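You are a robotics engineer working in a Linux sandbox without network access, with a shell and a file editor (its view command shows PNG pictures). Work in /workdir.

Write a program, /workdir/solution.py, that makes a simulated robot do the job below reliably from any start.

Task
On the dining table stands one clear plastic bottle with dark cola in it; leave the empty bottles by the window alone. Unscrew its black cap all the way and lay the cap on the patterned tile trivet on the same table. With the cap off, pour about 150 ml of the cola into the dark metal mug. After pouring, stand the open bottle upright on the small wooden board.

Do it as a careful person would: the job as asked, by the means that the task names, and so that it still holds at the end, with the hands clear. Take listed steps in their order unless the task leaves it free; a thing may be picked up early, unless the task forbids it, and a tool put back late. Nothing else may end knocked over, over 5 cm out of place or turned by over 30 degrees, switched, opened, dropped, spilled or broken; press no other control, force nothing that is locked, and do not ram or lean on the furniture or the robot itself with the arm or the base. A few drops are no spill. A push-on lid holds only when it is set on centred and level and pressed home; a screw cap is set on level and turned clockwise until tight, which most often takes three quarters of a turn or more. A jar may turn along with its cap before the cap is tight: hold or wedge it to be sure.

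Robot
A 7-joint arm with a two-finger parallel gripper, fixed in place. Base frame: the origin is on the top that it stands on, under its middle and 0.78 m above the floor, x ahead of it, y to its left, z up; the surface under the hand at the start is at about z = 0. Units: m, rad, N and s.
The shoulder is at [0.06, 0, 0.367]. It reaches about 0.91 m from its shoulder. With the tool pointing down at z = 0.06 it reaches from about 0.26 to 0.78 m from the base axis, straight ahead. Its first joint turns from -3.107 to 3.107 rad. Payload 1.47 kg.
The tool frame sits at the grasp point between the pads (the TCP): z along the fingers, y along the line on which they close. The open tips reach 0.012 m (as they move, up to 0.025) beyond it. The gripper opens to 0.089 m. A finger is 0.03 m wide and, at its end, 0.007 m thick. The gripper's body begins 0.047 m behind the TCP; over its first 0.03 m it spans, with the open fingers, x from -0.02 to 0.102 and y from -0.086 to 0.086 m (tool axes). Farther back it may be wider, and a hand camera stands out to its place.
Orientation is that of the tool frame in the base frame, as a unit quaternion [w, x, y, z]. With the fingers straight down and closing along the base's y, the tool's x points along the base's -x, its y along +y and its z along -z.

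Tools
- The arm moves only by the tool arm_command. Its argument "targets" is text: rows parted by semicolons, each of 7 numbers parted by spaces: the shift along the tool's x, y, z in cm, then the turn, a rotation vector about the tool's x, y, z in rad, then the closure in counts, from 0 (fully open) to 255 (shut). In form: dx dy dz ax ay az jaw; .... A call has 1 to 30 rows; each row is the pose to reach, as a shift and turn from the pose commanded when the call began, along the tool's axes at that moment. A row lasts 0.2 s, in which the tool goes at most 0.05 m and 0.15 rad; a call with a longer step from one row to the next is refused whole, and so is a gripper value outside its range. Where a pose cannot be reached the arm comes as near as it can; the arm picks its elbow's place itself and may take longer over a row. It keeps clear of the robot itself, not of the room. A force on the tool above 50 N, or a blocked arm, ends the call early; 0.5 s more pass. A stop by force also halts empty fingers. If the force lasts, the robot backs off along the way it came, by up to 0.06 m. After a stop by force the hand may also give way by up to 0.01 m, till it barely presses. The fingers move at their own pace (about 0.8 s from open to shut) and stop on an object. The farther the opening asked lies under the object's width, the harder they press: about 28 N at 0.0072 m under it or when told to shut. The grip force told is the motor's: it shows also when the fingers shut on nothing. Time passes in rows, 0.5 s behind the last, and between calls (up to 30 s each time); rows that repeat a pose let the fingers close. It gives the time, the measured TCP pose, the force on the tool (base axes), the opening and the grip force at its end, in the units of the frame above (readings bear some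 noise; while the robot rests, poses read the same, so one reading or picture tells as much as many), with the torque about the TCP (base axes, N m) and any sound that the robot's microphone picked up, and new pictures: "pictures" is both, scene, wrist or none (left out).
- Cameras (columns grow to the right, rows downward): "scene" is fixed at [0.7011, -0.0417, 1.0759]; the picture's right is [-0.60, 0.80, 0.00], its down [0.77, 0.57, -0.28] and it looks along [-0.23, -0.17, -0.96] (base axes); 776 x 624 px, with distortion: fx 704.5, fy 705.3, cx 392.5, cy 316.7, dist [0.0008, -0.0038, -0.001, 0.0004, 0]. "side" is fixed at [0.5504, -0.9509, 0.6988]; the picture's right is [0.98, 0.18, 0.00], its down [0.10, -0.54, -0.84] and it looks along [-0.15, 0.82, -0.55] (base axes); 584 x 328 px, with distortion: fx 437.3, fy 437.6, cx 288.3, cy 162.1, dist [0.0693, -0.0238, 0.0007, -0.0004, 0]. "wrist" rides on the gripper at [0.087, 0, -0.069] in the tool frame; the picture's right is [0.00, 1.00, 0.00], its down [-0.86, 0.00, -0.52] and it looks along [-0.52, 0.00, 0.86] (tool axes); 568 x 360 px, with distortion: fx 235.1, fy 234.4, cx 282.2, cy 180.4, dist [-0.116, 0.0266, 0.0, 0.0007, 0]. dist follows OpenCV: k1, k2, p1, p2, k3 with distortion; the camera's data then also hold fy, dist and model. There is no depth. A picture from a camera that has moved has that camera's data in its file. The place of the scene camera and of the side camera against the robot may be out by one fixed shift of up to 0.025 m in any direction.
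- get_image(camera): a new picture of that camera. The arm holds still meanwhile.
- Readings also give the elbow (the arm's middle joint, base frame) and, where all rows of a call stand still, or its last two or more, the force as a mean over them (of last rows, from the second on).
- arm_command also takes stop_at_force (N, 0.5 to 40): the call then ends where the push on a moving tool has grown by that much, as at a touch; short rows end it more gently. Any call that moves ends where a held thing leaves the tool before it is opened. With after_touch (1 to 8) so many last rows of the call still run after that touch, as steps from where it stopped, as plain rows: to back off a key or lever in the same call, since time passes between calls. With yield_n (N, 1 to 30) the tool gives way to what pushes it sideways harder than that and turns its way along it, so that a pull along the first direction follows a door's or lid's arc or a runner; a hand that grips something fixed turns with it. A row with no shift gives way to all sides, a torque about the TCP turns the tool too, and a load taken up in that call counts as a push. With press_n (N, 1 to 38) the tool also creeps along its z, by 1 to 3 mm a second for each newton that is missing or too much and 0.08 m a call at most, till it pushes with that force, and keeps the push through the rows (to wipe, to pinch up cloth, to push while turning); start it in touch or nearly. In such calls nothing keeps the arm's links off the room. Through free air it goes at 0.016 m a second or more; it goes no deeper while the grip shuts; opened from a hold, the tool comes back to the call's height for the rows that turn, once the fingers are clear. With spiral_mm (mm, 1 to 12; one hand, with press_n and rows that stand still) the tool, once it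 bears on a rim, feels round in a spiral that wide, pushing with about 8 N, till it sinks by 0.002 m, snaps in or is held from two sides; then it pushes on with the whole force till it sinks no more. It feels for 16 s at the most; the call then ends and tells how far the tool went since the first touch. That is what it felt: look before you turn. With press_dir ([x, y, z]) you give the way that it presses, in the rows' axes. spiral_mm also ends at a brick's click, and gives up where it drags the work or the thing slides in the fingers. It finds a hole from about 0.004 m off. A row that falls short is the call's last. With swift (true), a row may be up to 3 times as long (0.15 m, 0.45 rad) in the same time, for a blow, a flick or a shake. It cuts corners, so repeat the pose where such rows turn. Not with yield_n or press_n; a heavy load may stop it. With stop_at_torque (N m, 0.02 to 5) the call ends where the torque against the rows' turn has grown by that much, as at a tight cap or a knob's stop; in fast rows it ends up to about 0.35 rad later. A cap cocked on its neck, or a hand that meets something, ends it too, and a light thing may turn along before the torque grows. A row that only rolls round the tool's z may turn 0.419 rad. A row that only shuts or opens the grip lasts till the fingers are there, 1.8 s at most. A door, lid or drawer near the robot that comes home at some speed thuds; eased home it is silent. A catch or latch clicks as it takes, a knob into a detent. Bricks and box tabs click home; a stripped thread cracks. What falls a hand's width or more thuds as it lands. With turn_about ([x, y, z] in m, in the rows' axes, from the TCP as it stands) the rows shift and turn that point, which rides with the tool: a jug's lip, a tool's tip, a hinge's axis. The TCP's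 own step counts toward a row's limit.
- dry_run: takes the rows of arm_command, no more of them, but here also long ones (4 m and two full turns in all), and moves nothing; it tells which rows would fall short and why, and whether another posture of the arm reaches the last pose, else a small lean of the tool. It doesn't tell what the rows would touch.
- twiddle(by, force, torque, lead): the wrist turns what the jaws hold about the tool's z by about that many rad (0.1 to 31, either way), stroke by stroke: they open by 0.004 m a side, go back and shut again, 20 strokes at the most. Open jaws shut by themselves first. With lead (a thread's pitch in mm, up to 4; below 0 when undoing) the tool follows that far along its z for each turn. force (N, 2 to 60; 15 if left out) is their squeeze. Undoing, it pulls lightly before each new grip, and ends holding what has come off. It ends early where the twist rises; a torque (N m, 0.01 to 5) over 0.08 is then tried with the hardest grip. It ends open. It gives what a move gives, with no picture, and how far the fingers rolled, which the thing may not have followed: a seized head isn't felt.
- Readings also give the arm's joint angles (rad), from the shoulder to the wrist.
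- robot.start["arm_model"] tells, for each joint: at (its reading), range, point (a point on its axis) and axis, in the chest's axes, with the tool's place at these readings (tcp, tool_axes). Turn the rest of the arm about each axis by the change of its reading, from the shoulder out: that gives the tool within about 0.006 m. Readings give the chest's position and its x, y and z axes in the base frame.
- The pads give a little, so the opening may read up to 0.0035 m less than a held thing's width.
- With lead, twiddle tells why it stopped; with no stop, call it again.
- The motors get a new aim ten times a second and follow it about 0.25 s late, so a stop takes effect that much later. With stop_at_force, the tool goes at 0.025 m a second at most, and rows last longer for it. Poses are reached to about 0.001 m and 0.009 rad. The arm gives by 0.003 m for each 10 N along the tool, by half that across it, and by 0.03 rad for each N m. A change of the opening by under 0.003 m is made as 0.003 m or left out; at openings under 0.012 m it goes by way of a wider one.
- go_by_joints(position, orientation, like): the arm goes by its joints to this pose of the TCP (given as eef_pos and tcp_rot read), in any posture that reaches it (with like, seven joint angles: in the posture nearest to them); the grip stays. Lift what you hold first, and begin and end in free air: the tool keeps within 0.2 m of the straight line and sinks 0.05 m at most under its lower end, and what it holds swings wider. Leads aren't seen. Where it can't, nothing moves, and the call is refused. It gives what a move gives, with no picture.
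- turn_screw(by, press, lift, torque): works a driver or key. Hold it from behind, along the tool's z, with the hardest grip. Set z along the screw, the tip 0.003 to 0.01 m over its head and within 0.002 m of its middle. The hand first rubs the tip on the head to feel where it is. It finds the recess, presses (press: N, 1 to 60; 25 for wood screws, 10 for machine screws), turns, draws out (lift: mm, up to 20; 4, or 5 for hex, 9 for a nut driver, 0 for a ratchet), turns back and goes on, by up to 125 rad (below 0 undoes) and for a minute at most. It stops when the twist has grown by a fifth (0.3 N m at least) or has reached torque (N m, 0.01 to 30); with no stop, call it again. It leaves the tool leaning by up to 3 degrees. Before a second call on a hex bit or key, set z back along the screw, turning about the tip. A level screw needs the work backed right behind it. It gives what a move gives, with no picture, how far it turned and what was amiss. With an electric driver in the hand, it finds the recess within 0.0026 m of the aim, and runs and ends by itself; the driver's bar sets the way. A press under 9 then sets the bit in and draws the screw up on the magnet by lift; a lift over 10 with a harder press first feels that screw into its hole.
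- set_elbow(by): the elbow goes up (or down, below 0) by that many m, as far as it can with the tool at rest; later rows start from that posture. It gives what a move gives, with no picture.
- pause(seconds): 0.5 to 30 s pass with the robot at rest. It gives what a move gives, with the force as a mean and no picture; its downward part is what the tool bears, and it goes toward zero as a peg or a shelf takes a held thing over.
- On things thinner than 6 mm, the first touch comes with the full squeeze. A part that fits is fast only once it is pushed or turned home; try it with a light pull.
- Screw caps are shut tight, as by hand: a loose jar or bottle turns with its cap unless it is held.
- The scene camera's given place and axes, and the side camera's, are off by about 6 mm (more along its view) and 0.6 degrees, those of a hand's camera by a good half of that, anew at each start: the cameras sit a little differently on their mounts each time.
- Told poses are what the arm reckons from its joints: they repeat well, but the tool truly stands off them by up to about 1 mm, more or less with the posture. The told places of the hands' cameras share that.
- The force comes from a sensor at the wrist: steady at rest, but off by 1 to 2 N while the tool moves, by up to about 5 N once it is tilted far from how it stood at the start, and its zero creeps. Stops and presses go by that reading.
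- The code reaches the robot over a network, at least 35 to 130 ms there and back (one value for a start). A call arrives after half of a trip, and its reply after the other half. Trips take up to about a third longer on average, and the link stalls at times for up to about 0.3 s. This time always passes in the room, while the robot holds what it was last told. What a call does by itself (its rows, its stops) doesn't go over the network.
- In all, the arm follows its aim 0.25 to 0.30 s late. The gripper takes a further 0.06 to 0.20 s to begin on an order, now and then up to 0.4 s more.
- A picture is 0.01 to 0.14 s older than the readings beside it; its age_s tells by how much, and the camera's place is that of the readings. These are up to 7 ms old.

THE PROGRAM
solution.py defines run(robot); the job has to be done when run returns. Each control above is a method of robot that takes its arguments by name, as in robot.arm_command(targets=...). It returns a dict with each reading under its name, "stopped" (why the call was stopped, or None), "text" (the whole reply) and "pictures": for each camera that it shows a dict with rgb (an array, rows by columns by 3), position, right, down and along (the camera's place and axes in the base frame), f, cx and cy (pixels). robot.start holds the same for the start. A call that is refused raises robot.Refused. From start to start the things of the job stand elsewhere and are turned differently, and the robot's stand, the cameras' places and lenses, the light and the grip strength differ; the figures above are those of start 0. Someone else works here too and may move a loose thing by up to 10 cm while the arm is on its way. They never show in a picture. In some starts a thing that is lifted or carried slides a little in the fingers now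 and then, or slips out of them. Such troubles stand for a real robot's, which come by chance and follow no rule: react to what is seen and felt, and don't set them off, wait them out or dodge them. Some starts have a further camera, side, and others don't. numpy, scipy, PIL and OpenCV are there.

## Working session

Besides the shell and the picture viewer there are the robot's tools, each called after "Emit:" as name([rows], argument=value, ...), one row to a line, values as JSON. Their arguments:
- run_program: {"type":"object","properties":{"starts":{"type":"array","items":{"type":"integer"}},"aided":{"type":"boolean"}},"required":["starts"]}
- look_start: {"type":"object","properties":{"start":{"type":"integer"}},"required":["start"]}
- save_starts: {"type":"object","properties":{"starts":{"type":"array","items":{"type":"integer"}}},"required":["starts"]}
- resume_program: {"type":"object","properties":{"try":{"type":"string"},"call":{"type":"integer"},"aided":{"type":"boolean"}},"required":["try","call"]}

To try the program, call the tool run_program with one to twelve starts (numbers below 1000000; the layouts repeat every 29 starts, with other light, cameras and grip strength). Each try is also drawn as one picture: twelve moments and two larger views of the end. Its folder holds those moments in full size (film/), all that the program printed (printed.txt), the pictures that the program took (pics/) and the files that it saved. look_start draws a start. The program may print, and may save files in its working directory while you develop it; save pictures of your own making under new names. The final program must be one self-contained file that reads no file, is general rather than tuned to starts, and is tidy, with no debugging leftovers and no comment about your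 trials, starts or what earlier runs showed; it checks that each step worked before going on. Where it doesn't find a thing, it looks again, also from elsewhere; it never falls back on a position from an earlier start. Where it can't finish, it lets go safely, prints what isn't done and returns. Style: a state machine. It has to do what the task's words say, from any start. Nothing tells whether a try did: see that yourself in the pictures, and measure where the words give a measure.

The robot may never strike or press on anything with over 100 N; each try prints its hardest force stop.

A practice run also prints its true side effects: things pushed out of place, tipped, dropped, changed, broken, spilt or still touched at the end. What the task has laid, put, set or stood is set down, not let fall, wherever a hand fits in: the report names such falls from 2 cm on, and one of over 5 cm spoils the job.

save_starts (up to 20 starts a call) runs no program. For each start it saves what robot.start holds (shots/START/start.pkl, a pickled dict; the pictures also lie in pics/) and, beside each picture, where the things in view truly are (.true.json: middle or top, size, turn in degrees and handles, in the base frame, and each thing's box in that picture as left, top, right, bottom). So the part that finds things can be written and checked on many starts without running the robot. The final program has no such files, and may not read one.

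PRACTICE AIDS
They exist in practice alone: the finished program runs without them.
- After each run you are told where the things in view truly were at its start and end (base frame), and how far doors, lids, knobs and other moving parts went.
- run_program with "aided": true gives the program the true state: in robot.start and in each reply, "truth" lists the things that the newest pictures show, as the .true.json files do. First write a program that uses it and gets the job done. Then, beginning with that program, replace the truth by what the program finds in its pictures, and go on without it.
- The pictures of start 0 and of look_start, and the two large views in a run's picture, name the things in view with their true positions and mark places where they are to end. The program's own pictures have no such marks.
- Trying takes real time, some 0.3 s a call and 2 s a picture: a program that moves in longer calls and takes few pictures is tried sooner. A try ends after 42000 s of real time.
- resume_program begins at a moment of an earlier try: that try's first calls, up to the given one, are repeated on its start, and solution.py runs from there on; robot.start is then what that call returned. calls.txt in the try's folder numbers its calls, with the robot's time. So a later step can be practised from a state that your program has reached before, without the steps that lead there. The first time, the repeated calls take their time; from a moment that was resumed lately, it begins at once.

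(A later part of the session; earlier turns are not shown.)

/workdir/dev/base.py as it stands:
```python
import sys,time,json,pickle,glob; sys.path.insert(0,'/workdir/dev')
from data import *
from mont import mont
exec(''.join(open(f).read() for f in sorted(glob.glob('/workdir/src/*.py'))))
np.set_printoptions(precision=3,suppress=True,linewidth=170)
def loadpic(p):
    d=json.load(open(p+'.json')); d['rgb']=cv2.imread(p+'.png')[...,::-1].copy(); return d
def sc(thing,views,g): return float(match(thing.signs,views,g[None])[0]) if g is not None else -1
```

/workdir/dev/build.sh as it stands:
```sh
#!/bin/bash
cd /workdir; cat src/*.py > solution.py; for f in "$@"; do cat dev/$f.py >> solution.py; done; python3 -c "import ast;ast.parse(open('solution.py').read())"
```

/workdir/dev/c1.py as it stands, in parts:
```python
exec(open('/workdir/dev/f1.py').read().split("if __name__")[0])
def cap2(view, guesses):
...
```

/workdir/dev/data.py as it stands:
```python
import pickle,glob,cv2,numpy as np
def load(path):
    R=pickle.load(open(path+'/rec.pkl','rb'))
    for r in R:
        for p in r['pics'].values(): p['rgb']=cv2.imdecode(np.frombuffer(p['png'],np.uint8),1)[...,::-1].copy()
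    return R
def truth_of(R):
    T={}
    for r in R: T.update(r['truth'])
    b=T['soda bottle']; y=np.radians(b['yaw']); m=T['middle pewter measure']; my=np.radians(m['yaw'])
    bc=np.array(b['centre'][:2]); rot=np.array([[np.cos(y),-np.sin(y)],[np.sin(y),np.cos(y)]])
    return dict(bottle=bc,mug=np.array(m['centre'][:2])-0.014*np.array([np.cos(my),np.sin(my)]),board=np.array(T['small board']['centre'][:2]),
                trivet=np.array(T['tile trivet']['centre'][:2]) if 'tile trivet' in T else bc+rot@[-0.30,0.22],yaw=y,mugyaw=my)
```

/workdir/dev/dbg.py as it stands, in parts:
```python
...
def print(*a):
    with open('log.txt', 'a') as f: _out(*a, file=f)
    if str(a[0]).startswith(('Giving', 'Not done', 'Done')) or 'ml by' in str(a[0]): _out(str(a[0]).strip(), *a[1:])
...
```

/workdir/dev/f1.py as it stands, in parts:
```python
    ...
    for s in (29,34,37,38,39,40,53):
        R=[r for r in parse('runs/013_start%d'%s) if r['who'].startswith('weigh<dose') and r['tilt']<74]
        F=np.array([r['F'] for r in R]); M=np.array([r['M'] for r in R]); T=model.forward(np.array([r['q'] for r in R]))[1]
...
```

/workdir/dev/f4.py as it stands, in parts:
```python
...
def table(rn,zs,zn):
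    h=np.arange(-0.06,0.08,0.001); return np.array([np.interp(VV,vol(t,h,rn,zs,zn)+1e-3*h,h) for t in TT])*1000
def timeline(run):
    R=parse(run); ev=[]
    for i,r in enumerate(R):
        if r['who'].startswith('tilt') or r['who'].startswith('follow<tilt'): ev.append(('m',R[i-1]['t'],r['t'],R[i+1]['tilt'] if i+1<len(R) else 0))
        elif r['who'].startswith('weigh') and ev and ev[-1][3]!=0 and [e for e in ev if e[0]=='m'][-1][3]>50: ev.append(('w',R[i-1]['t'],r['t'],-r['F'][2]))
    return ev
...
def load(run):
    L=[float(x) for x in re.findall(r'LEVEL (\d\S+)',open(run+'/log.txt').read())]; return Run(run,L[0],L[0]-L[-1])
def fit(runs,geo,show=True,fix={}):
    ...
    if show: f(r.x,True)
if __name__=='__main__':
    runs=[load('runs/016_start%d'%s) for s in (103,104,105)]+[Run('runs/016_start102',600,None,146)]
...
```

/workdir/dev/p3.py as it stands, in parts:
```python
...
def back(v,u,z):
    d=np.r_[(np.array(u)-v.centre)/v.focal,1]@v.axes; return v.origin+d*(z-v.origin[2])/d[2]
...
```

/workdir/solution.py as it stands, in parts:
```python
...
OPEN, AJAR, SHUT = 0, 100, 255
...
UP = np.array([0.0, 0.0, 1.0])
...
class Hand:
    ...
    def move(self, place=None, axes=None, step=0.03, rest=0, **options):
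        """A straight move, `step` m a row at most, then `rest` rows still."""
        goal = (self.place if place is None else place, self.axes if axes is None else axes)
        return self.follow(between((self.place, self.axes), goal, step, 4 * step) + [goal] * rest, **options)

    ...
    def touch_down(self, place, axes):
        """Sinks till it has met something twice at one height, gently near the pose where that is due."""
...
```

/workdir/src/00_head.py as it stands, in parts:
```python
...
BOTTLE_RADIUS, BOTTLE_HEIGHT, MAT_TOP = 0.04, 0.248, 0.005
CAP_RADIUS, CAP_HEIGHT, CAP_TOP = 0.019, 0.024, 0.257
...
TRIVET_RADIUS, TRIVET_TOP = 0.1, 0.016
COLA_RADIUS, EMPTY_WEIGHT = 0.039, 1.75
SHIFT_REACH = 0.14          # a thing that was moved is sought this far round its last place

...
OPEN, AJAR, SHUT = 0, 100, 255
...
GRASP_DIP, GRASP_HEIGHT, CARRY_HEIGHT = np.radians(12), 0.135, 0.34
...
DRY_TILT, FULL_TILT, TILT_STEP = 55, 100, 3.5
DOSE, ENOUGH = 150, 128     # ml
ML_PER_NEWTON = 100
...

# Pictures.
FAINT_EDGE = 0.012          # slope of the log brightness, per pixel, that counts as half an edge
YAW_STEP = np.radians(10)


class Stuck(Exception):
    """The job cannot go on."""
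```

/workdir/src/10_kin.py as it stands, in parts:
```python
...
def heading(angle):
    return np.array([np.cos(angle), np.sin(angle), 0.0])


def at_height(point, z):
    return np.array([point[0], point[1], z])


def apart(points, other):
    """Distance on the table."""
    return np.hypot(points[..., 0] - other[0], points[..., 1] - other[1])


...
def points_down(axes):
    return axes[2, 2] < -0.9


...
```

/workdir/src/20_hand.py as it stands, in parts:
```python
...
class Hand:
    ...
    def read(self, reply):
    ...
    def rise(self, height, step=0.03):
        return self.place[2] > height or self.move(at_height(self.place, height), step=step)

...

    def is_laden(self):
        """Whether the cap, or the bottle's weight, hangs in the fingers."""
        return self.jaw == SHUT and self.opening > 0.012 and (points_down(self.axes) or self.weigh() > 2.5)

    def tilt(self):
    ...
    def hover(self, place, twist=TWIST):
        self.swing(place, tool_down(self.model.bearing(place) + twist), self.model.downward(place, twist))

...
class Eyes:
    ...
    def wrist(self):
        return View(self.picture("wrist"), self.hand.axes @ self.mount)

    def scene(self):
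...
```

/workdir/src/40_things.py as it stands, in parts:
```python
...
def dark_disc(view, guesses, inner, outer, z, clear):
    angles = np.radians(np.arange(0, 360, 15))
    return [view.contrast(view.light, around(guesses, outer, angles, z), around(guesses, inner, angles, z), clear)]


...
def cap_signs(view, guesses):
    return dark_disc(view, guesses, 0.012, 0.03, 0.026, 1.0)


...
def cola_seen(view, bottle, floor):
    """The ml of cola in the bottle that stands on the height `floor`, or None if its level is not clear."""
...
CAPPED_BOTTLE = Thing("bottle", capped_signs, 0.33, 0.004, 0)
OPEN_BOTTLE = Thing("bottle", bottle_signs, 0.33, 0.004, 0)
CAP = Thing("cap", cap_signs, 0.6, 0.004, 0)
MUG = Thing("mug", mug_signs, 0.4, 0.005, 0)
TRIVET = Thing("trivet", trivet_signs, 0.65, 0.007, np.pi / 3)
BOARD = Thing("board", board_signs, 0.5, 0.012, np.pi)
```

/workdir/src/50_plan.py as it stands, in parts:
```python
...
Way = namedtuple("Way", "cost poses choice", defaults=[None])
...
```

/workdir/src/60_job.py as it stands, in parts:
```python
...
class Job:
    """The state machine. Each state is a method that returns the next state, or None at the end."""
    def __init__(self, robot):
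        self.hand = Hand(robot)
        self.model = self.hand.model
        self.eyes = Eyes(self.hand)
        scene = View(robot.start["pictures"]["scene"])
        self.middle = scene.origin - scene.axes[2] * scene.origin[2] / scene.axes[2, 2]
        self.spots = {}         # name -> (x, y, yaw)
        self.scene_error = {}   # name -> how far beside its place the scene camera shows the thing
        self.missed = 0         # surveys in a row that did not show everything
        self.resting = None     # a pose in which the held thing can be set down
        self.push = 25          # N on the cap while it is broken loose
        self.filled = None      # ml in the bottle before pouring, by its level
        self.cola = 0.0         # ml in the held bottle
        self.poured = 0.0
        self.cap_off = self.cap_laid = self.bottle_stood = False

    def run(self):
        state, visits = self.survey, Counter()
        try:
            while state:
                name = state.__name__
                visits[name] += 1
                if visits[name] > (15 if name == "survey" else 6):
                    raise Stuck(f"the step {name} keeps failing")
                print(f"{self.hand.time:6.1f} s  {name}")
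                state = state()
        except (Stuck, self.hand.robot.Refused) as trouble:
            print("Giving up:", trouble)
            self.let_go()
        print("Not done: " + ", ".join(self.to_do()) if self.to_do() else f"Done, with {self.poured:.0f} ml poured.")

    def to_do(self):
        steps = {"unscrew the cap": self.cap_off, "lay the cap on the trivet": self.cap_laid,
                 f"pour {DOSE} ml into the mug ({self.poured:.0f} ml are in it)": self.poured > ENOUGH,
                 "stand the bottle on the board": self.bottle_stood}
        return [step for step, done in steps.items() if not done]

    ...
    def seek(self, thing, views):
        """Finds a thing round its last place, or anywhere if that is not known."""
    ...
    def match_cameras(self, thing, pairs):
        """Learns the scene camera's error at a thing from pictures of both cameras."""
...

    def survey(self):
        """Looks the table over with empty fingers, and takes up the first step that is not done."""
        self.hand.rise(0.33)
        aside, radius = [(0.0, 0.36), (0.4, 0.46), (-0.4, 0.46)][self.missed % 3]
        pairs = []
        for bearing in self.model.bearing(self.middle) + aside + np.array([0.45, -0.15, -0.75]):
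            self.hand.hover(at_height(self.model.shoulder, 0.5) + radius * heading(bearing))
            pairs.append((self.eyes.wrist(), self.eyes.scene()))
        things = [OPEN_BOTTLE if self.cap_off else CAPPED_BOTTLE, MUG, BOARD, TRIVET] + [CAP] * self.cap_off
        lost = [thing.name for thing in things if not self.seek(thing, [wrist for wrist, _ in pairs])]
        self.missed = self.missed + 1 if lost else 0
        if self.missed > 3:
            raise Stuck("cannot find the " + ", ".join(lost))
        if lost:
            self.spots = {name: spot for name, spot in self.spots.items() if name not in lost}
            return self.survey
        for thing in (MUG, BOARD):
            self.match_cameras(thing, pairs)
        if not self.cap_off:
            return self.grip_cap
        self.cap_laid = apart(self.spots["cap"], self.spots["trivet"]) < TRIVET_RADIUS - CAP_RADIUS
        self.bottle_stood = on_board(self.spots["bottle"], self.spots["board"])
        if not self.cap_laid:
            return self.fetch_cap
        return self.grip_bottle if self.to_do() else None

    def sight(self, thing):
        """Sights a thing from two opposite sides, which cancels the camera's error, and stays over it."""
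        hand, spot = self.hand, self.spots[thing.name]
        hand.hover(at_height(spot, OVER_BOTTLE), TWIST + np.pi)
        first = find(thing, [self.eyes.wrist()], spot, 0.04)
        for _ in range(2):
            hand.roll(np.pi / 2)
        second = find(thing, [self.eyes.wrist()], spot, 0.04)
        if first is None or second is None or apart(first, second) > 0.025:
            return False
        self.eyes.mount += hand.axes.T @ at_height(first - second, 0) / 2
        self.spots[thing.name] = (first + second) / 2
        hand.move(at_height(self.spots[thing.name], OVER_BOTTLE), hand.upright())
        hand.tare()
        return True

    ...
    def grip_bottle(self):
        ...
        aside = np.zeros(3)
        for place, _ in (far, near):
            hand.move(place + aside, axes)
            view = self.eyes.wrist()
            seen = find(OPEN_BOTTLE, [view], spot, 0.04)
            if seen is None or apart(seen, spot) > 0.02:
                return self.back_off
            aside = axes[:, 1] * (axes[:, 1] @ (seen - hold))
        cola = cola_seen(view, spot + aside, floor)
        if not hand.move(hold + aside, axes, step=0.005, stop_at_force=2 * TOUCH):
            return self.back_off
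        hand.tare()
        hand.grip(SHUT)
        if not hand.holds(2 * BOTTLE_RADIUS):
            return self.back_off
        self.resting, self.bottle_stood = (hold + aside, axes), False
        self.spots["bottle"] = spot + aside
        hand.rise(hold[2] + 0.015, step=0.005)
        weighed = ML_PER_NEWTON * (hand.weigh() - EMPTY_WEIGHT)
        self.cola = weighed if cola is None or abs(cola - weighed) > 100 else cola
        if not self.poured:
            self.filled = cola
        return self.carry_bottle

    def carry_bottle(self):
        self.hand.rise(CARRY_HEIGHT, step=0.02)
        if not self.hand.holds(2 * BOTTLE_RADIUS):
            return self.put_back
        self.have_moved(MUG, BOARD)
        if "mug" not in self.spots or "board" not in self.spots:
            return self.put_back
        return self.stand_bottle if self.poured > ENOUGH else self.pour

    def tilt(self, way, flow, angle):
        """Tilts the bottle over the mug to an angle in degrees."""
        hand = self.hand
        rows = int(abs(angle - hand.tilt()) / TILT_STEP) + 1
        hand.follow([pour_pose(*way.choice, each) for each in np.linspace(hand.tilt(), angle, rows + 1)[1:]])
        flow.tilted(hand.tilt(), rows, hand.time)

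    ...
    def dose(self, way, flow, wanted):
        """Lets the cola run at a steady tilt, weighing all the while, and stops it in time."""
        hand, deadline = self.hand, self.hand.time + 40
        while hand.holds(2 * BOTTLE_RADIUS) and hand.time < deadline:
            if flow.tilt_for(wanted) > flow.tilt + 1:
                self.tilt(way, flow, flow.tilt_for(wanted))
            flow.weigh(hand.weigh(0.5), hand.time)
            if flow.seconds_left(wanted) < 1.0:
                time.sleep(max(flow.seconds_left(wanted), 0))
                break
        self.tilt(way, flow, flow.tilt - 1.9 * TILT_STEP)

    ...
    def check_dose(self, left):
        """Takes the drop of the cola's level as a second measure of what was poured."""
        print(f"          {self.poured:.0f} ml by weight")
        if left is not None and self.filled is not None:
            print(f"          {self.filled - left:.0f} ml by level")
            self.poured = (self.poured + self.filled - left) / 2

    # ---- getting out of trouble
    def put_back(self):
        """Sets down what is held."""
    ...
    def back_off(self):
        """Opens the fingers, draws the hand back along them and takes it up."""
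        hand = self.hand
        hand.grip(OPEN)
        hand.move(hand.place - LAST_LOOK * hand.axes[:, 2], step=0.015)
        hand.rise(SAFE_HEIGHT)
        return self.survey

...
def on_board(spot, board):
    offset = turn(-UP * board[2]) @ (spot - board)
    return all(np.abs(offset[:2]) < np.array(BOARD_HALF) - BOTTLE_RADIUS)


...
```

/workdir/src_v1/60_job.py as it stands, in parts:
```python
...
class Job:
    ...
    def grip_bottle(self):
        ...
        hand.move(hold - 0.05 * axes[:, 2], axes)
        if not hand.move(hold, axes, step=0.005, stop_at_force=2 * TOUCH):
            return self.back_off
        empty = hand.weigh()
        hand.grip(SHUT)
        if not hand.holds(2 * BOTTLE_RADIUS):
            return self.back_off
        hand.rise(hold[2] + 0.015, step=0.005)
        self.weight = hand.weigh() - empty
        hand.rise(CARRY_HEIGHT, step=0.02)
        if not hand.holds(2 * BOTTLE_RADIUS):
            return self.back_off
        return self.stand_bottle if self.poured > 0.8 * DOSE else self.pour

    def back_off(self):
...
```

```bash
cd /workdir; cat > src/55_flow.py <<'EOF'


# ------------------------------------------------------------------ the flow


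def cola_under(heads, tilt):
    """The ml in the bottle, tilted by `tilt` degrees, when the cola stands `heads` m above the lip."""
    heights, thickness = np.linspace(INSIDE[0][0], BOTTLE_HEIGHT, 100, retstep=True)
    radii, angle = np.interp(heights, *INSIDE), np.radians(max(tilt, 1))
    surface = radii[-1] + ((heights - BOTTLE_HEIGHT) * np.cos(angle) - np.c_[heads]) / np.sin(angle)
    chord = np.clip(surface / radii, -1, 1)
    return 1e6 * thickness * (np.arccos(chord) - chord * np.sqrt(1 - chord ** 2)) @ radii ** 2


class Flow:
    """Reckons what runs out of the bottle, for many guesses of what it held, and fits that to weighings.

    The force sensor's error changes with every move, so differences between weighings at rest count
    most. The law of a weir, here the bottle's lip, bridges the time in which the arm moves.
    """

    def __init__(self, cola, now):
        offsets = np.arange(-300, 300, 1.0)
        self.held = cola + offsets
        self.gone = np.zeros_like(offsets)
        self.misfit = 4 * np.log1p((offsets / 30) ** 2)
        self.time, self.tilt = now, 0.0
        self.errors, self.noise = None, NOISE_AT_REST

    def rates(self, tilt):
        heads = np.linspace(0, 0.04, 21)
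        return WEIR * np.interp(self.held - self.gone, cola_under(heads, tilt), heads) ** 2

    def advance(self, now, tilt):
        """Goes on to the time `now`, while the tilt changes evenly to `tilt`."""
        steps = int(abs(now - self.time) / 0.05) + 1
        for share in (np.arange(steps) + 0.5) / steps:
            self.gone += self.rates(self.tilt + share * (tilt - self.tilt)) * max(now - self.time, 0) / steps
        self.time, self.tilt = max(now, self.time), tilt

    def tilted(self, tilt, rows, now):
        """Takes in a move of so many rows, whose reply came at `now`."""
        self.advance(now - MOVE_AGE - rows * ROW_TIME, self.tilt)
        self.advance(now - MOVE_AGE, tilt)
        self.noise = NOISE_OF_MOVE

    def weigh(self, weight, now):
        self.advance(now - WEIGHING_AGE, self.tilt)
        errors = ML_PER_NEWTON * weight + self.gone
        if self.errors is not None:
            self.misfit += 8 * np.log1p(((errors - self.errors) / self.noise) ** 2 / 8)
        self.errors, self.noise = errors, NOISE_AT_REST

    def likely(self, values):
        return np.average(values, weights=np.exp((self.misfit.min() - self.misfit) / 2))

    def tilt_for(self, wanted):
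        """The tilt at which the flow has become gentle when `wanted` ml are gone."""
        tilts = np.arange(FULL_TILT, DRY_TILT, -1.0)
        return np.interp(self.likely(self.held) - wanted, [cola_under([LAST_HEAD], each)[0] for each in tilts], tilts)

    def seconds_left(self, wanted):
        """How long after the last weighing's reply the bottle has to be told to tilt back."""
        rate = 0.85 * self.likely(self.rates(self.tilt))
        return (wanted - self.likely(self.gone)) / max(rate, 0.5) - WEIGHING_AGE - STOP_LAG
EOF
python3 - <<'EOF'
def sub(f,a,b):
    s=open(f).read(); assert s.count(a)==1,(f,a,s.count(a)); open(f,'w').write(s.replace(a,b))
s=open('/workdir/src/00_head.py').read()
a=s.index('DOSE, ENOUGH'); b=s.index('# Pictures.')
s=s[:a]+'''DOSE, ENOUGH = 150, 130     # ml
ML_PER_NEWTON = 100
WEIR = 235000               # ml a second, over the square of the cola's head above the lip
LAST_HEAD = 0.005           # the head at which the pour is to end
NOISE_AT_REST, NOISE_OF_MOVE = 3, 25    # ml between two weighings
ROW_TIME, STOP_LAG = 0.2, 0.45          # s
MOVE_AGE, WEIGHING_AGE = 0.25, 0.62     # s by which a move's end and the weighed flow precede the reply

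'''+s[b:]
s=s.replace("COLA_RADIUS, EMPTY_WEIGHT = 0.039, 1.75\n","COLA_RADIUS, EMPTY_WEIGHT = 0.039, 1.45\nINSIDE = ([0.002, 0.155, 0.215], [COLA_RADIUS, COLA_RADIUS, 0.014])     # the bottle's inner radius by height\n")
open('/workdir/src/00_head.py','w').write(s)
sub('/workdir/src/40_things.py','return dark_disc(view, guesses, 0.012, 0.03, 0.026, 1.0)','return dark_disc(view, guesses, 0.014, 0.027, TRIVET_TOP + CAP_HEIGHT / 2, 0.4)')
sub('/workdir/src/40_things.py','cap_signs, 0.6,','cap_signs, 0.72,')
EOF
cat > dev/f6.py <<'EOF'
"""replay Flow on logged pours"""
exec(open('/workdir/dev/f1.py').read().split("if __name__")[0])
import f4
def replay(run,V0):
    ev=f4.timeline(run); fl=Flow(V0,ev[0][1]); a=0
    for e in ev:
        if e[0]=='m': fl.tilted(e[3],int(abs(e[3]-a)/3.5)+1,e[2]); a=e[3]
        else: fl.weigh(e[3],e[2])
    return fl.likely(fl.gone),fl.likely(fl.held)-V0
def cases(pats):
    out=[]
    for run in sorted(sum((glob.glob(p) for p in pats),[])):
        L=[float(x) for x in re.findall(r'LEVEL (\d\S+)',open(run+'/log.txt').read())]
        if len(L)>1 and L[0]-L[-1]>60: out.append((run,L[0],L[0]-L[-1]))
    return out
if __name__=='__main__':
    C=[('runs/013_start%d'%s,4778*a,4778*(a-b)) for s,a,b in((29,.1494,.113),(34,.1212,.0929),(37,.1365,.1094),(38,.1242,.0917),(39,.1233,.0866),(40,.1491,.1109),(53,.1551,.1244))]+cases(['runs/016_*'])
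    for run,V0,g in C: t=time.time(); print(run,'level %.0f'%g,'flow %.0f  held-prior %.0f'%replay(run,V0),'%.2fs'%(time.time()-t))
EOF
python3 dev/f6.py
```

```text
runs/013_start29 level 174 flow 161  held-prior -11 0.10s
runs/013_start34 level 135 flow 125  held-prior 10 0.26s
runs/013_start37 level 129 flow 135  held-prior 8 0.18s
runs/013_start38 level 155 flow 153  held-prior -5 0.11s
runs/013_start39 level 175 flow 169  held-prior 4 0.10s
runs/013_start40 level 183 flow 170  held-prior 5 0.20s
runs/013_start53 level 147 flow 135  held-prior 6 0.08s
runs/016_start103 level 119 flow 124  held-prior 42 0.03s
runs/016_start104 level 140 flow 139  held-prior 9 0.03s
runs/016_start105 level 136 flow 138  held-prior 10 0.03s
```

```bash
cd /workdir; cat > dev/f7.py <<'EOF'
"""offline simulation of Job.dose"""
exec(open('/workdir/dev/base.py').read())
import f4, types
H=f4.table(.014,.16,.218)
from scipy.interpolate import RegularGridInterpolator as RGI
class Fake:
    def __init__(s,rng,V):
        s.rng=rng; s.V=s.V0=V; s.q=0; s.t=0; s.a=0; s.time=0; s.off=rng.normal(0.1,.35); s.K=23.5*rng.normal(1,.04); s.lat=rng.uniform(.035,.13); s.err=0; s.walk=0; s.hist=[]; s.peak=0
    def run(s,T,to=None):
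        n=max(int(round(T/.02)),1); a0=s.a
        for i in range(n):
            if to is not None: s.a=a0+(to-a0)*(i+1)/n
            x=min(max(s.a+s.off-50,0),52.99); k=int(x); h=np.interp(s.V,f4.VV,H[k])*(1-x+k)+np.interp(s.V,f4.VV,H[k+1])*(x-k)
            s.q+=(s.K*(max(h,0)/10)**2-s.q)*(1-np.exp(-T/n/.21)); s.V-=s.q*T/n; s.peak=max(s.peak,s.q)
        s.t+=T; s.walk+=s.rng.normal(0,2.3*T**.5)
    def net(s): return s.lat/2*s.rng.uniform(1,1.6)+(s.rng.uniform(0,.3) if s.rng.random()<.05 else 0)
    def tilt(s): return s.a
    def holds(s,w): return True
    def follow(s,tilts):
        s.run(s.net()+.27); s.run(.2*len(tilts),tilts[-1]+s.rng.normal(0,.25)); s.run(.23); s.time=s.t; s.run(s.net()); s.err=s.rng.normal(0,12)
    def weigh(s,sec=1.):
        s.run(s.net()+sec+.5-.41); w=(s.V+s.err+s.walk+s.rng.normal(0,1)+(s.rng.normal(0,12) if s.rng.random()<.03 else 0))/100; s.run(.41); s.time=s.t; s.run(s.net()); return w
def trial(rng,bias=0,sd=10,wanted=150):
    global time,pour_pose
    j=Job.__new__(Job); h=j.hand=Fake(rng,rng.uniform(560,780)); time=types.SimpleNamespace(sleep=h.run); pour_pose=lambda t:t; way=Way(0,[],())
    fl=Flow(h.V+bias+rng.normal(0,sd),0); j.tilt(way,fl,55); t0=h.t; j.dose(way,fl,wanted); t1=h.t; j.tilt(way,fl,0)
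    return h.V0-h.V,fl.likely(fl.gone),t1-t0,h.peak
if __name__=='__main__':
    for LAST_HEAD in (.002,.0035,.005,.007):
        for bias,sd in((0,10),(0,35),(-80,10),(150,10)):
            rng=np.random.default_rng(1); R=np.array([trial(rng,bias,sd) for _ in range(60)])
            print(LAST_HEAD,bias,sd,'true %.0f +- %.1f  [%.0f %.0f]  est %.0f  time %.1f peak %.0f'%(R[:,0].mean(),R[:,0].std(),R[:,0].min(),R[:,0].max(),*R[:,1:].mean(0)))
EOF
python3 - <<'EOF'
def sub(f,a,b):
    s=open(f).read(); assert s.count(a)==1,(f,a,s.count(a)); open(f,'w').write(s.replace(a,b))
sub('/workdir/src/60_job.py','''        hand, deadline = self.hand, self.hand.time + 40
''','''        hand, deadline = self.hand, self.hand.time + 40
        flow.weigh(hand.weigh(0.5), hand.time)
''')
EOF
time python3 dev/f7.py
```

```text
0.002 0 10 true 146 +- 11.1  [106 175]  est 149  time 28.1 peak 29
0.002 0 35 true 144 +- 14.3  [110 170]  est 147  time 29.3 peak 29
0.002 -80 10 true 157 +- 11.9  [136 197]  est 149  time 10.3 peak 54
0.002 150 10 true 130 +- 17.2  [86 156]  est 145  time 33.3 peak 21
0.0035 0 10 true 148 +- 9.8  [128 187]  est 150  time 18.8 peak 33
0.0035 0 35 true 150 +- 10.9  [122 187]  est 150  time 18.9 peak 35
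0.0035 -80 10 true 157 +- 7.7  [139 175]  est 148  time 8.4 peak 62
0.0035 150 10 true 136 +- 19.8  [51 176]  est 150  time 21.6 peak 28
0.005 0 10 true 148 +- 9.2  [104 167]  est 150  time 11.9 peak 43
0.005 0 35 true 148 +- 12.2  [97 177]  est 150  time 11.6 peak 45
0.005 -80 10 true 164 +- 9.6  [137 190]  est 152  time 7.5 peak 73
0.005 150 10 true 138 +- 20.5  [66 181]  est 150  time 15.2 peak 35
0.007 0 10 true 149 +- 9.4  [122 170]  est 148  time 8.8 peak 55
0.007 0 35 true 148 +- 13.0  [121 182]  est 150  time 9.1 peak 54
0.007 -80 10 true 181 +- 14.0  [152 223]  est 170  time 7.0 peak 87
0.007 150 10 true 128 +- 43.0  [12 243]  est 147  time 11.2 peak 36
real	1m12.839s
user	1m12.482s
sys	0m0.088s
```

```bash
cd /workdir
cat > dev/f8.py <<'EOF'
exec(open('/workdir/dev/f7.py').read().split("if __name__")[0])
def mk(nu,pri):
    def weigh(self, weight, now):
        self.advance(now - WEIGHING_AGE, self.tilt)
        errors = ML_PER_NEWTON * weight + self.gone
        if self.errors is not None: self.misfit += nu * np.log1p(((errors - self.errors) / self.noise) ** 2 / nu)
        self.errors, self.noise = errors, NOISE_AT_REST
    Flow.weigh=weigh
for nu,NOISE_AT_REST,NOISE_OF_MOVE,LAST_HEAD in [(8,3,25,.005),(3,2.5,25,.005),(3,3.5,25,.005),(3,2.5,17,.005),(3,2.5,25,.004),(3,2.5,25,.006)][int(sys.argv[1])::2]:
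    mk(nu,0); o=[]
    for bias,sd in((0,10),(0,35)):
        rng=np.random.default_rng(1); R=np.array([trial(rng,bias,sd) for _ in range(250)])
        o.append('%.0f+-%.1f %s t %.1f'%(R[:,0].mean(),R[:,0].std(),np.percentile(R[:,0],[0,2,16,84,98,100]).round(),R[:,2].mean()))
    print(nu,NOISE_AT_REST,NOISE_OF_MOVE,LAST_HEAD,*o)
EOF
(python3 dev/f8.py 0 & python3 dev/f8.py 1; wait)
```

```text
3 2.5 25 0.005 150+-8.0 [124. 135. 142. 158. 167. 170.] t 12.5 151+-13.2 [104. 125. 138. 164. 179. 197.] t 12.5
3 2.5 17 0.005 150+-8.2 [130. 133. 142. 158. 168. 177.] t 12.5 149+-12.4 [108. 125. 137. 160. 172. 191.] t 12.6
3 2.5 25 0.006 149+-8.0 [127. 131. 142. 157. 164. 183.] t 10.4 150+-12.8 [105. 125. 139. 162. 176. 196.] t 10.4
8 3 25 0.005 149+-8.6 [104. 133. 141. 156. 167. 181.] t 12.2 149+-10.4 [ 97. 129. 140. 159. 172. 188.] t 12.2
3 3.5 25 0.005 150+-8.2 [126. 134. 141. 158. 164. 183.] t 12.6 149+-15.6 [ 57. 117. 135. 163. 179. 189.] t 12.9
3 2.5 25 0.004 149+-8.6 [116. 133. 141. 158. 167. 171.] t 15.9 149+-11.5 [117. 126. 137. 161. 173. 184.] t 15.6
```

```bash
cd /workdir; python3 - <<'EOF'
def sub(f,a,b):
    s=open(f).read(); assert s.count(a)==1,(f,a,s.count(a)); open(f,'w').write(s.replace(a,b))
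sub('src/55_flow.py','8 * np.log1p(((errors - self.errors) / self.noise) ** 2 / 8)','4 * np.log1p(((errors - self.errors) / self.noise) ** 2 / 4)')
sub('src/00_head.py','NOISE_OF_MOVE = 3, 25 ','NOISE_OF_MOVE = 2.5, 25')
sub('src/20_hand.py','''    def is_laden(self):
        """Whether the cap, or the bottle's weight, hangs in the fingers."""
        return self.jaw == SHUT and self.opening > 0.012 and (points_down(self.axes) or self.weigh() > 2.5)
''','''    def is_laden(self):
        return self.jaw == SHUT and self.opening > 0.012
''')
J='src/60_job.py'
s=open(J).read(); a=s.index('    def survey(self):'); b=s.index('    def sight(self')
s=s[:a]+'''    def look_for(self, things):
        """Looks the table over, from ever other places, till it has found the things. Gives those that it has not."""
        for aside, radius in SURVEYS:
            pairs = []
            for bearing in self.model.bearing(self.middle) + aside + np.array([0.45, -0.15, -0.75]):
                self.hand.hover(at_height(self.model.shoulder, 0.5) + radius * heading(bearing))
                pairs.append((self.eyes.wrist(), self.eyes.scene()))
            for thing in things:
                if not self.seek(thing, [wrist for wrist, _ in pairs]):
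                    self.spots.pop(thing.name, None)
                elif thing in (MUG, BOARD):
                    self.match_cameras(thing, pairs)
            things = [thing for thing in things if thing.name not in self.spots]
            if not things:
                break
        return things

    def survey(self):
        """Sees how things stand, with empty fingers, and takes up the first step that is not done."""
        self.hand.rise(0.33)
        bottle = OPEN_BOTTLE if self.cap_off else CAPPED_BOTTLE
        lost = self.look_for([bottle, MUG, BOARD, TRIVET] + [CAP] * self.cap_off)
        if lost:
            self.cap_laid &= CAP not in lost
            self.bottle_stood &= bottle not in lost
            raise Stuck("cannot find the " + ", ".join(thing.name for thing in lost))
        if not self.cap_off:
            return self.grip_cap
        self.cap_laid = apart(self.spots["cap"], self.spots["trivet"]) < TRIVET_RADIUS - CAP_RADIUS
        self.bottle_stood = on_board(self.spots["bottle"], self.spots["board"])
        if not self.cap_laid:
            return self.fetch_cap
        return self.grip_bottle if self.to_do() else None

'''+s[b:]
open(J,'w').write(s)
sub(J,"        self.missed = 0         # surveys in a row that did not show everything\n","")
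sub(J,'''(15 if name == "survey" else 6)''','8')
sub('src/00_head.py',"YAW_STEP = np.radians(10)\n","YAW_STEP = np.radians(10)\nSURVEYS = [(0.0, 0.36), (0.4, 0.46), (-0.4, 0.46), (0.15, 0.3)]    # bearing and radius of the hand's rounds\n")
sub(J,'''        hand.rise(hold[2] + 0.015, step=0.005)
        weighed = ML_PER_NEWTON * (hand.weigh() - EMPTY_WEIGHT)
        self.cola = weighed if cola is None or abs(cola - weighed) > 100 else cola
        if not self.poured:
            self.filled = cola
        return self.carry_bottle

    def carry_bottle(self):
        self.hand.rise(CARRY_HEIGHT, step=0.02)
        if not self.hand.holds(2 * BOTTLE_RADIUS):
            return self.put_back
''','''        if not self.poured:
            self.filled = self.cola
        return self.lift_bottle

    def lift_bottle(self):
        """Lifts a little to feel that the grip bears the bottle, then all the way, and weighs the cola."""
        hand = self.hand
        for height, step in ((hand.place[2] + 0.015, 0.005), (CARRY_HEIGHT, 0.015)):
            hand.rise(height, step)
            weighed = ML_PER_NEWTON * (hand.weigh() - EMPTY_WEIGHT)
            if weighed < DOSE - self.poured or not hand.holds(2 * BOTTLE_RADIUS):
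                return self.put_back
        self.cola = max(self.cola, weighed - 50) if self.cola else weighed
        return self.carry_bottle

    def carry_bottle(self):
        if not self.hand.holds(2 * BOTTLE_RADIUS):
            return self.put_back
''')
sub(J,"        cola = cola_seen(view, spot + aside, floor)\n","        self.cola = cola_seen(view, spot + aside, floor)\n")
sub(J,"        self.cola = 0.0         # ml in the held bottle\n","        self.cola = None        # ml in it now\n")
sub(J,'''            self.poured = (self.poured + self.filled - left) / 2
''','''            if abs(self.filled - left - self.poured) < 60:
                self.poured += 0.75 * (self.filled - left - self.poured)
''')
EOF
sed -n 255,400p src/60_job.py
```

```text
            raise Stuck("cannot reach the bottle from the side")
        high, far, near, (hold, axes), _ = ways[best].poses
        hand.swing(*high, postures[best])
        aside = np.zeros(3)
        for place, _ in (far, near):
            hand.move(place + aside, axes)
            view = self.eyes.wrist()
            seen = find(OPEN_BOTTLE, [view], spot, 0.04)
            if seen is None or apart(seen, spot) > 0.02:
                return self.back_off
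            aside = axes[:, 1] * (axes[:, 1] @ (seen - hold))
        self.cola = cola_seen(view, spot + aside, floor)
        if not hand.move(hold + aside, axes, step=0.005, stop_at_force=2 * TOUCH):
            return self.back_off
        hand.tare()
        hand.grip(SHUT)
        if not hand.holds(2 * BOTTLE_RADIUS):
            return self.back_off
        self.resting, self.bottle_stood = (hold + aside, axes), False
        self.spots["bottle"] = spot + aside
        if not self.poured:
            self.filled = self.cola
        return self.lift_bottle

    def lift_bottle(self):
        """Lifts a little to feel that the grip bears the bottle, then all the way, and weighs the cola."""
        hand = self.hand
        for height, step in ((hand.place[2] + 0.015, 0.005), (CARRY_HEIGHT, 0.015)):
            hand.rise(height, step)
            weighed = ML_PER_NEWTON * (hand.weigh() - EMPTY_WEIGHT)
            if weighed < DOSE - self.poured or not hand.holds(2 * BOTTLE_RADIUS):
                return self.put_back
        self.cola = max(self.cola, weighed - 50) if self.cola else weighed
        return self.carry_bottle

    def carry_bottle(self):
        if not self.hand.holds(2 * BOTTLE_RADIUS):
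            return self.put_back
        self.have_moved(MUG, BOARD)
        if "mug" not in self.spots or "board" not in self.spots:
            return self.put_back
        return self.stand_bottle if self.poured > ENOUGH else self.pour

    def tilt(self, way, flow, angle):
        """Tilts the bottle over the mug to an angle in degrees."""
        hand = self.hand
        rows = int(abs(angle - hand.tilt()) / TILT_STEP) + 1
        hand.follow([pour_pose(*way.choice, each) for each in np.linspace(hand.tilt(), angle, rows + 1)[1:]])
        flow.tilted(hand.tilt(), rows, hand.time)

    def pour(self):
        hand = self.hand
        way = self.choose(pour_ways(self.model, self.spots["mug"]), [stand_ways(self.model, self.spots["board"])])
        if way is None or not hand.move(*way.poses[0], step=0.02):
            return self.put_back
        if self.have_moved(MUG):
            return self.carry_bottle
        flow = Flow(self.cola, hand.time)
        self.tilt(way, flow, DRY_TILT)
        if not self.have_moved(MUG):
            self.dose(way, flow, DOSE - self.poured)
        self.tilt(way, flow, 0)
        self.poured += flow.likely(flow.gone)
        self.cola = flow.likely(flow.held - flow.gone)
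        return self.carry_bottle

    def dose(self, way, flow, wanted):
        """Lets the cola run at a steady tilt, weighing all the while, and stops it in time."""
        hand, deadline = self.hand, self.hand.time + 40
        flow.weigh(hand.weigh(0.5), hand.time)
        while hand.holds(2 * BOTTLE_RADIUS) and hand.time < deadline:
            if flow.tilt_for(wanted) > flow.tilt + 1:
                self.tilt(way, flow, flow.tilt_for(wanted))
            flow.weigh(hand.weigh(0.5), hand.time)
            if flow.seconds_left(wanted) < 1.0:
                time.sleep(max(flow.seconds_left(wanted), 0))
                break
        self.tilt(way, flow, flow.tilt - 1.9 * TILT_STEP)

    def stand_bottle(self):
        hand = self.hand
        way = self.choose(stand_ways(self.model, self.spots["board"]))
        if way is None or not hand.move(*way.poses[0], step=0.02):
            return self.put_back
        if self.have_moved(MUG, BOARD):
            return self.carry_bottle
        (stand, axes), behind = way.poses[1:3]
        hand.move(stand + 0.07 * UP, axes, step=0.02)
        if not hand.stopped and not hand.touch_down(stand, axes) and hand.is_laden():
            return self.put_back
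        self.spots["bottle"] = way.choice
        hand.grip(OPEN)
        hand.move(*behind, step=0.015)
        self.check_dose(cola_seen(self.eyes.wrist(), way.choice, BOARD_TOP))
        hand.rise(SAFE_HEIGHT)
        return self.survey

    def check_dose(self, left):
        """Takes the drop of the cola's level as a second measure of what was poured."""
        print(f"          {self.poured:.0f} ml by weight")
        if left is not None and self.filled is not None:
            print(f"          {self.filled - left:.0f} ml by level")
            if abs(self.filled - left - self.poured) < 60:
                self.poured += 0.75 * (self.filled - left - self.poured)

    # ---- getting out of trouble

    def put_back(self):
        """Sets down what is held."""
        hand = self.hand
        if hand.is_laden():
            place, axes = self.resting
            if apart(hand.place, place) > 0.02:
                hand.rise(CARRY_HEIGHT + 0.04)
                hand.move(at_height(place, hand.place[2]), axes, step=0.02)
            hand.touch_down(place, axes)
        return self.back_off

    def back_off(self):
        """Opens the fingers, draws the hand back along them and takes it up."""
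        hand = self.hand
        hand.grip(OPEN)
        hand.move(hand.place - LAST_LOOK * hand.axes[:, 2], step=0.015)
        hand.rise(SAFE_HEIGHT)
        return self.survey

    def let_go(self):
        if self.hand.jaw != OPEN:
            self.put_back()
            self.back_off()


def on_board(spot, board):
    offset = turn(-UP * board[2]) @ (spot - board)
    return all(np.abs(offset[:2]) < np.array(BOARD_HALF) - BOTTLE_RADIUS)


def run(robot):
    Job(robot).run()
```

```bash
cd /workdir; python3 - <<'EOF'
def sub(f,a,b):
    s=open(f).read(); assert s.count(a)==1,(f,a,s.count(a)); open(f,'w').write(s.replace(a,b))
J='src/60_job.py'
sub(J,'''            weighed = ML_PER_NEWTON * (hand.weigh() - EMPTY_WEIGHT)
            if weighed < DOSE - self.poured or not hand.holds(2 * BOTTLE_RADIUS):
                return self.put_back
        self.cola = max(self.cola, weighed - 50) if self.cola else weighed
''','''            weight = hand.weigh()
            if weight < 2 * EMPTY_WEIGHT or not hand.holds(2 * BOTTLE_RADIUS):
                return self.put_back
        weighed = ML_PER_NEWTON * (weight - EMPTY_WEIGHT)
        self.cola = np.clip(self.cola or weighed, weighed - 80, weighed + 80)
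''')
sub(J,'''        hand.move(stand + 0.07 * UP, axes, step=0.02)
        if not hand.stopped and not hand.touch_down(stand, axes) and hand.is_laden():
            return self.put_back
        self.spots["bottle"] = way.choice
''','''        self.resting, self.spots["bottle"] = (stand, axes), way.choice
        if not (hand.move(stand + 0.07 * UP, axes, step=0.02) and hand.touch_down(stand, axes)):
            return self.put_back
''')
sub(J,'''        if self.hand.jaw != OPEN:
            self.put_back()
            self.back_off()
''','''        try:
            if self.hand.jaw != OPEN:
                self.put_back()
                self.back_off()
        except self.hand.robot.Refused as trouble:
            print("Cannot let go:", trouble)
''')
EOF
dev/build.sh dbg; python3 -m pyflakes solution.py 2>/dev/null | head
cat > dev/sum.sh <<'EOF'
#!/bin/bash
# short summary of run folders
for d in "$@"; do echo "== $d: $(grep 's  [a-z_]*$' $d/log.txt | awk '{printf "%s ", $3}' | sed 's/_bottle/B/g; s/_cap/C/g')"
echo "   $(grep 'PRIOR\|LEVEL' $d/log.txt | awk '{printf "%s %.0f(%s/%s) ", substr($1,1,1), $2, $6, $8}') wt $(grep 'weigh<lift' $d/log.txt | sed 's/.*F \[\([^]]*\)\].*/\1/' | awk '{printf "%s ", $3}') standz $(grep 'touch_down<stand' $d/log.txt | tail -1 | sed 's/[^[]*\[\([^]]*\)\].*/\1/' | awk '{print $3}') $(grep 'ml by' $d/log.txt | awk '{printf "%s:%s ", $4, $1}') MISS: $(grep 'MISS' $d/log.txt | awk '$3==3 || $2!="mug" {printf "%s ", $2}')"
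echo "   $(grep STANDS $d/log.txt | awk '{printf "%s %s/%s ", substr($2,1,1), $4, $6}')"; done
EOF
chmod +x dev/sum.sh
```

```text
(no output)
```

Emit:
run_program(starts=[106,107,108,109,110,111,112,113,114,115,116,117])

```text
start 106: the program ran to its end; ended at 172 s after 107 calls; force stops 0; side effects: none; picture: runs/017_start106/film.png
truly, at the start (base frame, m): soda bottle middle [0.728, 0.092, 0.129], turned 45.0 degrees; middle pewter measure middle [0.646, 0.32, 0.075], turned -168.0 degrees; small board middle [0.431, 0.417, 0.006], turned 45.0 degrees; lid middle [0.728, 0.092, 0.245], turned 45.0 degrees
truly, at the end (base frame, m): soda bottle middle [0.431, 0.414, 0.136], turned 112.0 degrees; middle pewter measure middle [0.646, 0.32, 0.075], turned -168.0 degrees; small board middle [0.431, 0.417, 0.006], turned 45.0 degrees
146 ml by weight
140 ml by level
Done, with 142 ml poured.

start 107: the program ran to its end; ended at 183 s after 120 calls; force stops 0; side effects: none; picture: runs/017_start107/film.png
truly, at the start (base frame, m): soda bottle middle [0.693, 0.127, 0.129], turned 45.0 degrees; middle pewter measure middle [0.49, 0.269, 0.075], turned -145.0 degrees; small board middle [0.396, 0.452, 0.006], turned 45.0 degrees; lid middle [0.693, 0.127, 0.245], turned 45.0 degrees; tile trivet middle [0.325, 0.071, 0.008], turned 67.0 degrees
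truly, at the end (base frame, m): soda bottle middle [0.389, 0.45, 0.136], turned 99.0 degrees; middle pewter measure middle [0.49, 0.269, 0.075], turned -145.0 degrees; small board middle [0.396, 0.452, 0.006], turned 45.0 degrees
150 ml by weight
173 ml by level
Done, with 168 ml poured.

start 108: the program ran to its end; ended at 175 s after 110 calls; force stops 0; side effects: none; picture: runs/017_start108/film.png
truly, at the start (base frame, m): soda bottle middle [0.658, 0.163, 0.129], turned 45.0 degrees; middle pewter measure middle [0.19, 0.341, 0.075], turned 78.0 degrees; small board middle [0.361, 0.488, 0.006], turned 45.0 degrees; lid middle [0.658, 0.163, 0.245], turned 45.0 degrees
truly, at the end (base frame, m): soda bottle middle [0.359, 0.483, 0.136], turned 97.0 degrees; middle pewter measure middle [0.19, 0.341, 0.075], turned 78.0 degrees; small board middle [0.361, 0.488, 0.006], turned 45.0 degrees
143 ml by weight
136 ml by level
Done, with 138 ml poured.

start 109: the program ran to its end; ended at 170 s after 109 calls; force stops 0; side effects: none; picture: runs/017_start109/film.png
truly, at the start (base frame, m): soda bottle middle [0.693, 0.127, 0.129], turned 45.0 degrees; middle pewter measure middle [0.547, 0.317, 0.075], turned -127.0 degrees; small board middle [0.396, 0.452, 0.006], turned 45.0 degrees; lid middle [0.693, 0.127, 0.245], turned 45.0 degrees
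truly, at the end (base frame, m): soda bottle middle [0.394, 0.445, 0.136], turned 103.0 degrees; middle pewter measure middle [0.547, 0.317, 0.075], turned -127.0 degrees; small board middle [0.396, 0.452, 0.006], turned 45.0 degrees
151 ml by weight
139 ml by level
Done, with 142 ml poured.

start 110: the program ran to its end; ended at 181 s after 117 calls; force stops 0; side effects: none; picture: runs/017_start110/film.png
truly, at the start (base frame, m): soda bottle middle [0.693, 0.127, 0.129], turned 45.0 degrees; middle pewter measure middle [0.497, 0.261, 0.075], turned -78.0 degrees; small board middle [0.396, 0.452, 0.006], turned 45.0 degrees
truly, at the end (base frame, m): soda bottle middle [0.385, 0.461, 0.136], turned 163.0 degrees; middle pewter measure middle [0.497, 0.261, 0.075], turned -78.0 degrees; small board middle [0.396, 0.452, 0.006], turned 45.0 degrees
149 ml by weight
168 ml by level
Done, with 163 ml poured.

start 111: the program ran to its end; ended at 182 s after 111 calls; force stops 0; side effects: none; picture: runs/017_start111/film.png
truly, at the start (base frame, m): soda bottle middle [0.693, 0.127, 0.129], turned 45.0 degrees; middle pewter measure middle [0.474, 0.311, 0.075], turned -157.0 degrees; small board middle [0.396, 0.453, 0.006], turned 45.0 degrees; lid middle [0.693, 0.127, 0.245], turned 45.0 degrees
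truly, at the end (base frame, m): soda bottle middle [0.381, 0.458, 0.136], turned 78.0 degrees; middle pewter measure middle [0.474, 0.311, 0.075], turned -157.0 degrees; small board middle [0.396, 0.453, 0.006], turned 45.0 degrees
149 ml by weight
155 ml by level
Done, with 153 ml poured.

start 112: the program ran to its end; ended at 179 s after 112 calls; force stops 0; side effects: none; picture: runs/017_start112/film.png
truly, at the start (base frame, m): soda bottle middle [0.693, 0.127, 0.129], turned 45.0 degrees; middle pewter measure middle [0.239, 0.302, 0.075], turned 150.0 degrees; small board middle [0.396, 0.452, 0.006], turned 45.0 degrees; lid middle [0.693, 0.127, 0.245], turned 45.0 degrees; tile trivet middle [0.325, 0.071, 0.008], turned 67.0 degrees
truly, at the end (base frame, m): soda bottle middle [0.396, 0.447, 0.136], turned 136.0 degrees; middle pewter measure middle [0.239, 0.302, 0.075], turned 150.0 degrees; small board middle [0.396, 0.452, 0.006], turned 45.0 degrees
151 ml by weight
149 ml by level
Done, with 149 ml poured.

start 113: the program ran to its end; ended at 175 s after 110 calls; force stops 0; side effects: none; picture: runs/017_start113/film.png
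truly, at the start (base frame, m): soda bottle middle [0.658, 0.163, 0.129], turned 45.0 degrees; middle pewter measure middle [0.518, 0.374, 0.075], turned -137.0 degrees; small board middle [0.361, 0.488, 0.006], turned 45.0 degrees
truly, at the end (base frame, m): soda bottle middle [0.363, 0.487, 0.136], turned 81.0 degrees; middle pewter measure middle [0.518, 0.374, 0.075], turned -137.0 degrees; small board middle [0.361, 0.488, 0.006], turned 45.0 degrees
149 ml by weight
142 ml by level
Done, with 144 ml poured.

start 114: the program ran to its end; ended at 53 s after 36 calls; force stops 0; side effects: none; picture: runs/017_start114/film.png
truly, at the start (base frame, m): soda bottle middle [0.693, 0.056, 0.129], turned 45.0 degrees; middle pewter measure middle [0.583, 0.325, 0.075], turned 24.0 degrees; small board middle [0.396, 0.382, 0.006], turned 45.0 degrees
truly, at the end (base frame, m): soda bottle middle [0.693, 0.056, 0.129], turned 45.0 degrees; middle pewter measure middle [0.583, 0.325, 0.075], turned 24.0 degrees; small board middle [0.396, 0.382, 0.006], turned 45.0 degrees; lid middle [0.693, 0.056, 0.245], turned 45.0 degrees
Giving up: cannot find the trivet
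Not done: unscrew the cap, lay the cap on the trivet, pour 150 ml into the mug (0 ml are in it), stand the bottle on the board

start 115: the program ran to its end; ended at 180 s after 110 calls; force stops 0; side effects: none; picture: runs/017_start115/film.png
truly, at the start (base frame, m): soda bottle middle [0.693, 0.127, 0.129], turned 45.0 degrees; middle pewter measure middle [0.537, 0.289, 0.075], turned 114.0 degrees; small board middle [0.396, 0.452, 0.006], turned 45.0 degrees
truly, at the end (base frame, m): soda bottle middle [0.393, 0.451, 0.136], turned 89.0 degrees; middle pewter measure middle [0.537, 0.289, 0.075], turned 114.0 degrees; small board middle [0.396, 0.452, 0.006], turned 45.0 degrees
150 ml by weight
161 ml by level
Done, with 158 ml poured.

start 116: the program ran to its end; ended at 179 s after 118 calls; force stops 0; side effects: none; picture: runs/017_start116/film.png
truly, at the start (base frame, m): soda bottle middle [0.58, -0.45, 0.129], turned 0.0 degrees; middle pewter measure middle [0.642, -0.183, 0.075], turned -31.0 degrees; small board middle [0.6, -0.01, 0.006], turned 0.0 degrees; tile trivet middle [0.28, -0.23, 0.008], turned 22.0 degrees; lid middle [0.58, -0.45, 0.245], turned 0.0 degrees
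truly, at the end (base frame, m): soda bottle middle [0.591, 0.002, 0.136], turned 46.0 degrees; middle pewter measure middle [0.642, -0.183, 0.075], turned -31.0 degrees; small board middle [0.6, -0.01, 0.006], turned 0.0 degrees
148 ml by weight
148 ml by level
Done, with 148 ml poured.

start 117: the program ran to its end; ended at 188 s after 119 calls; force stops 0; side effects: none; picture: runs/017_start117/film.png
truly, at the start (base frame, m): soda bottle middle [0.693, 0.127, 0.129], turned 45.0 degrees; middle pewter measure middle [0.502, 0.329, 0.075], turned 144.0 degrees; small board middle [0.396, 0.452, 0.006], turned 45.0 degrees; lid middle [0.693, 0.127, 0.245], turned 45.0 degrees
truly, at the end (base frame, m): soda bottle middle [0.383, 0.454, 0.136], turned 102.0 degrees; middle pewter measure middle [0.502, 0.329, 0.075], turned 144.0 degrees; small board middle [0.396, 0.452, 0.006], turned 45.0 degrees
150 ml by weight
149 ml by level
Done, with 149 ml poured.
```

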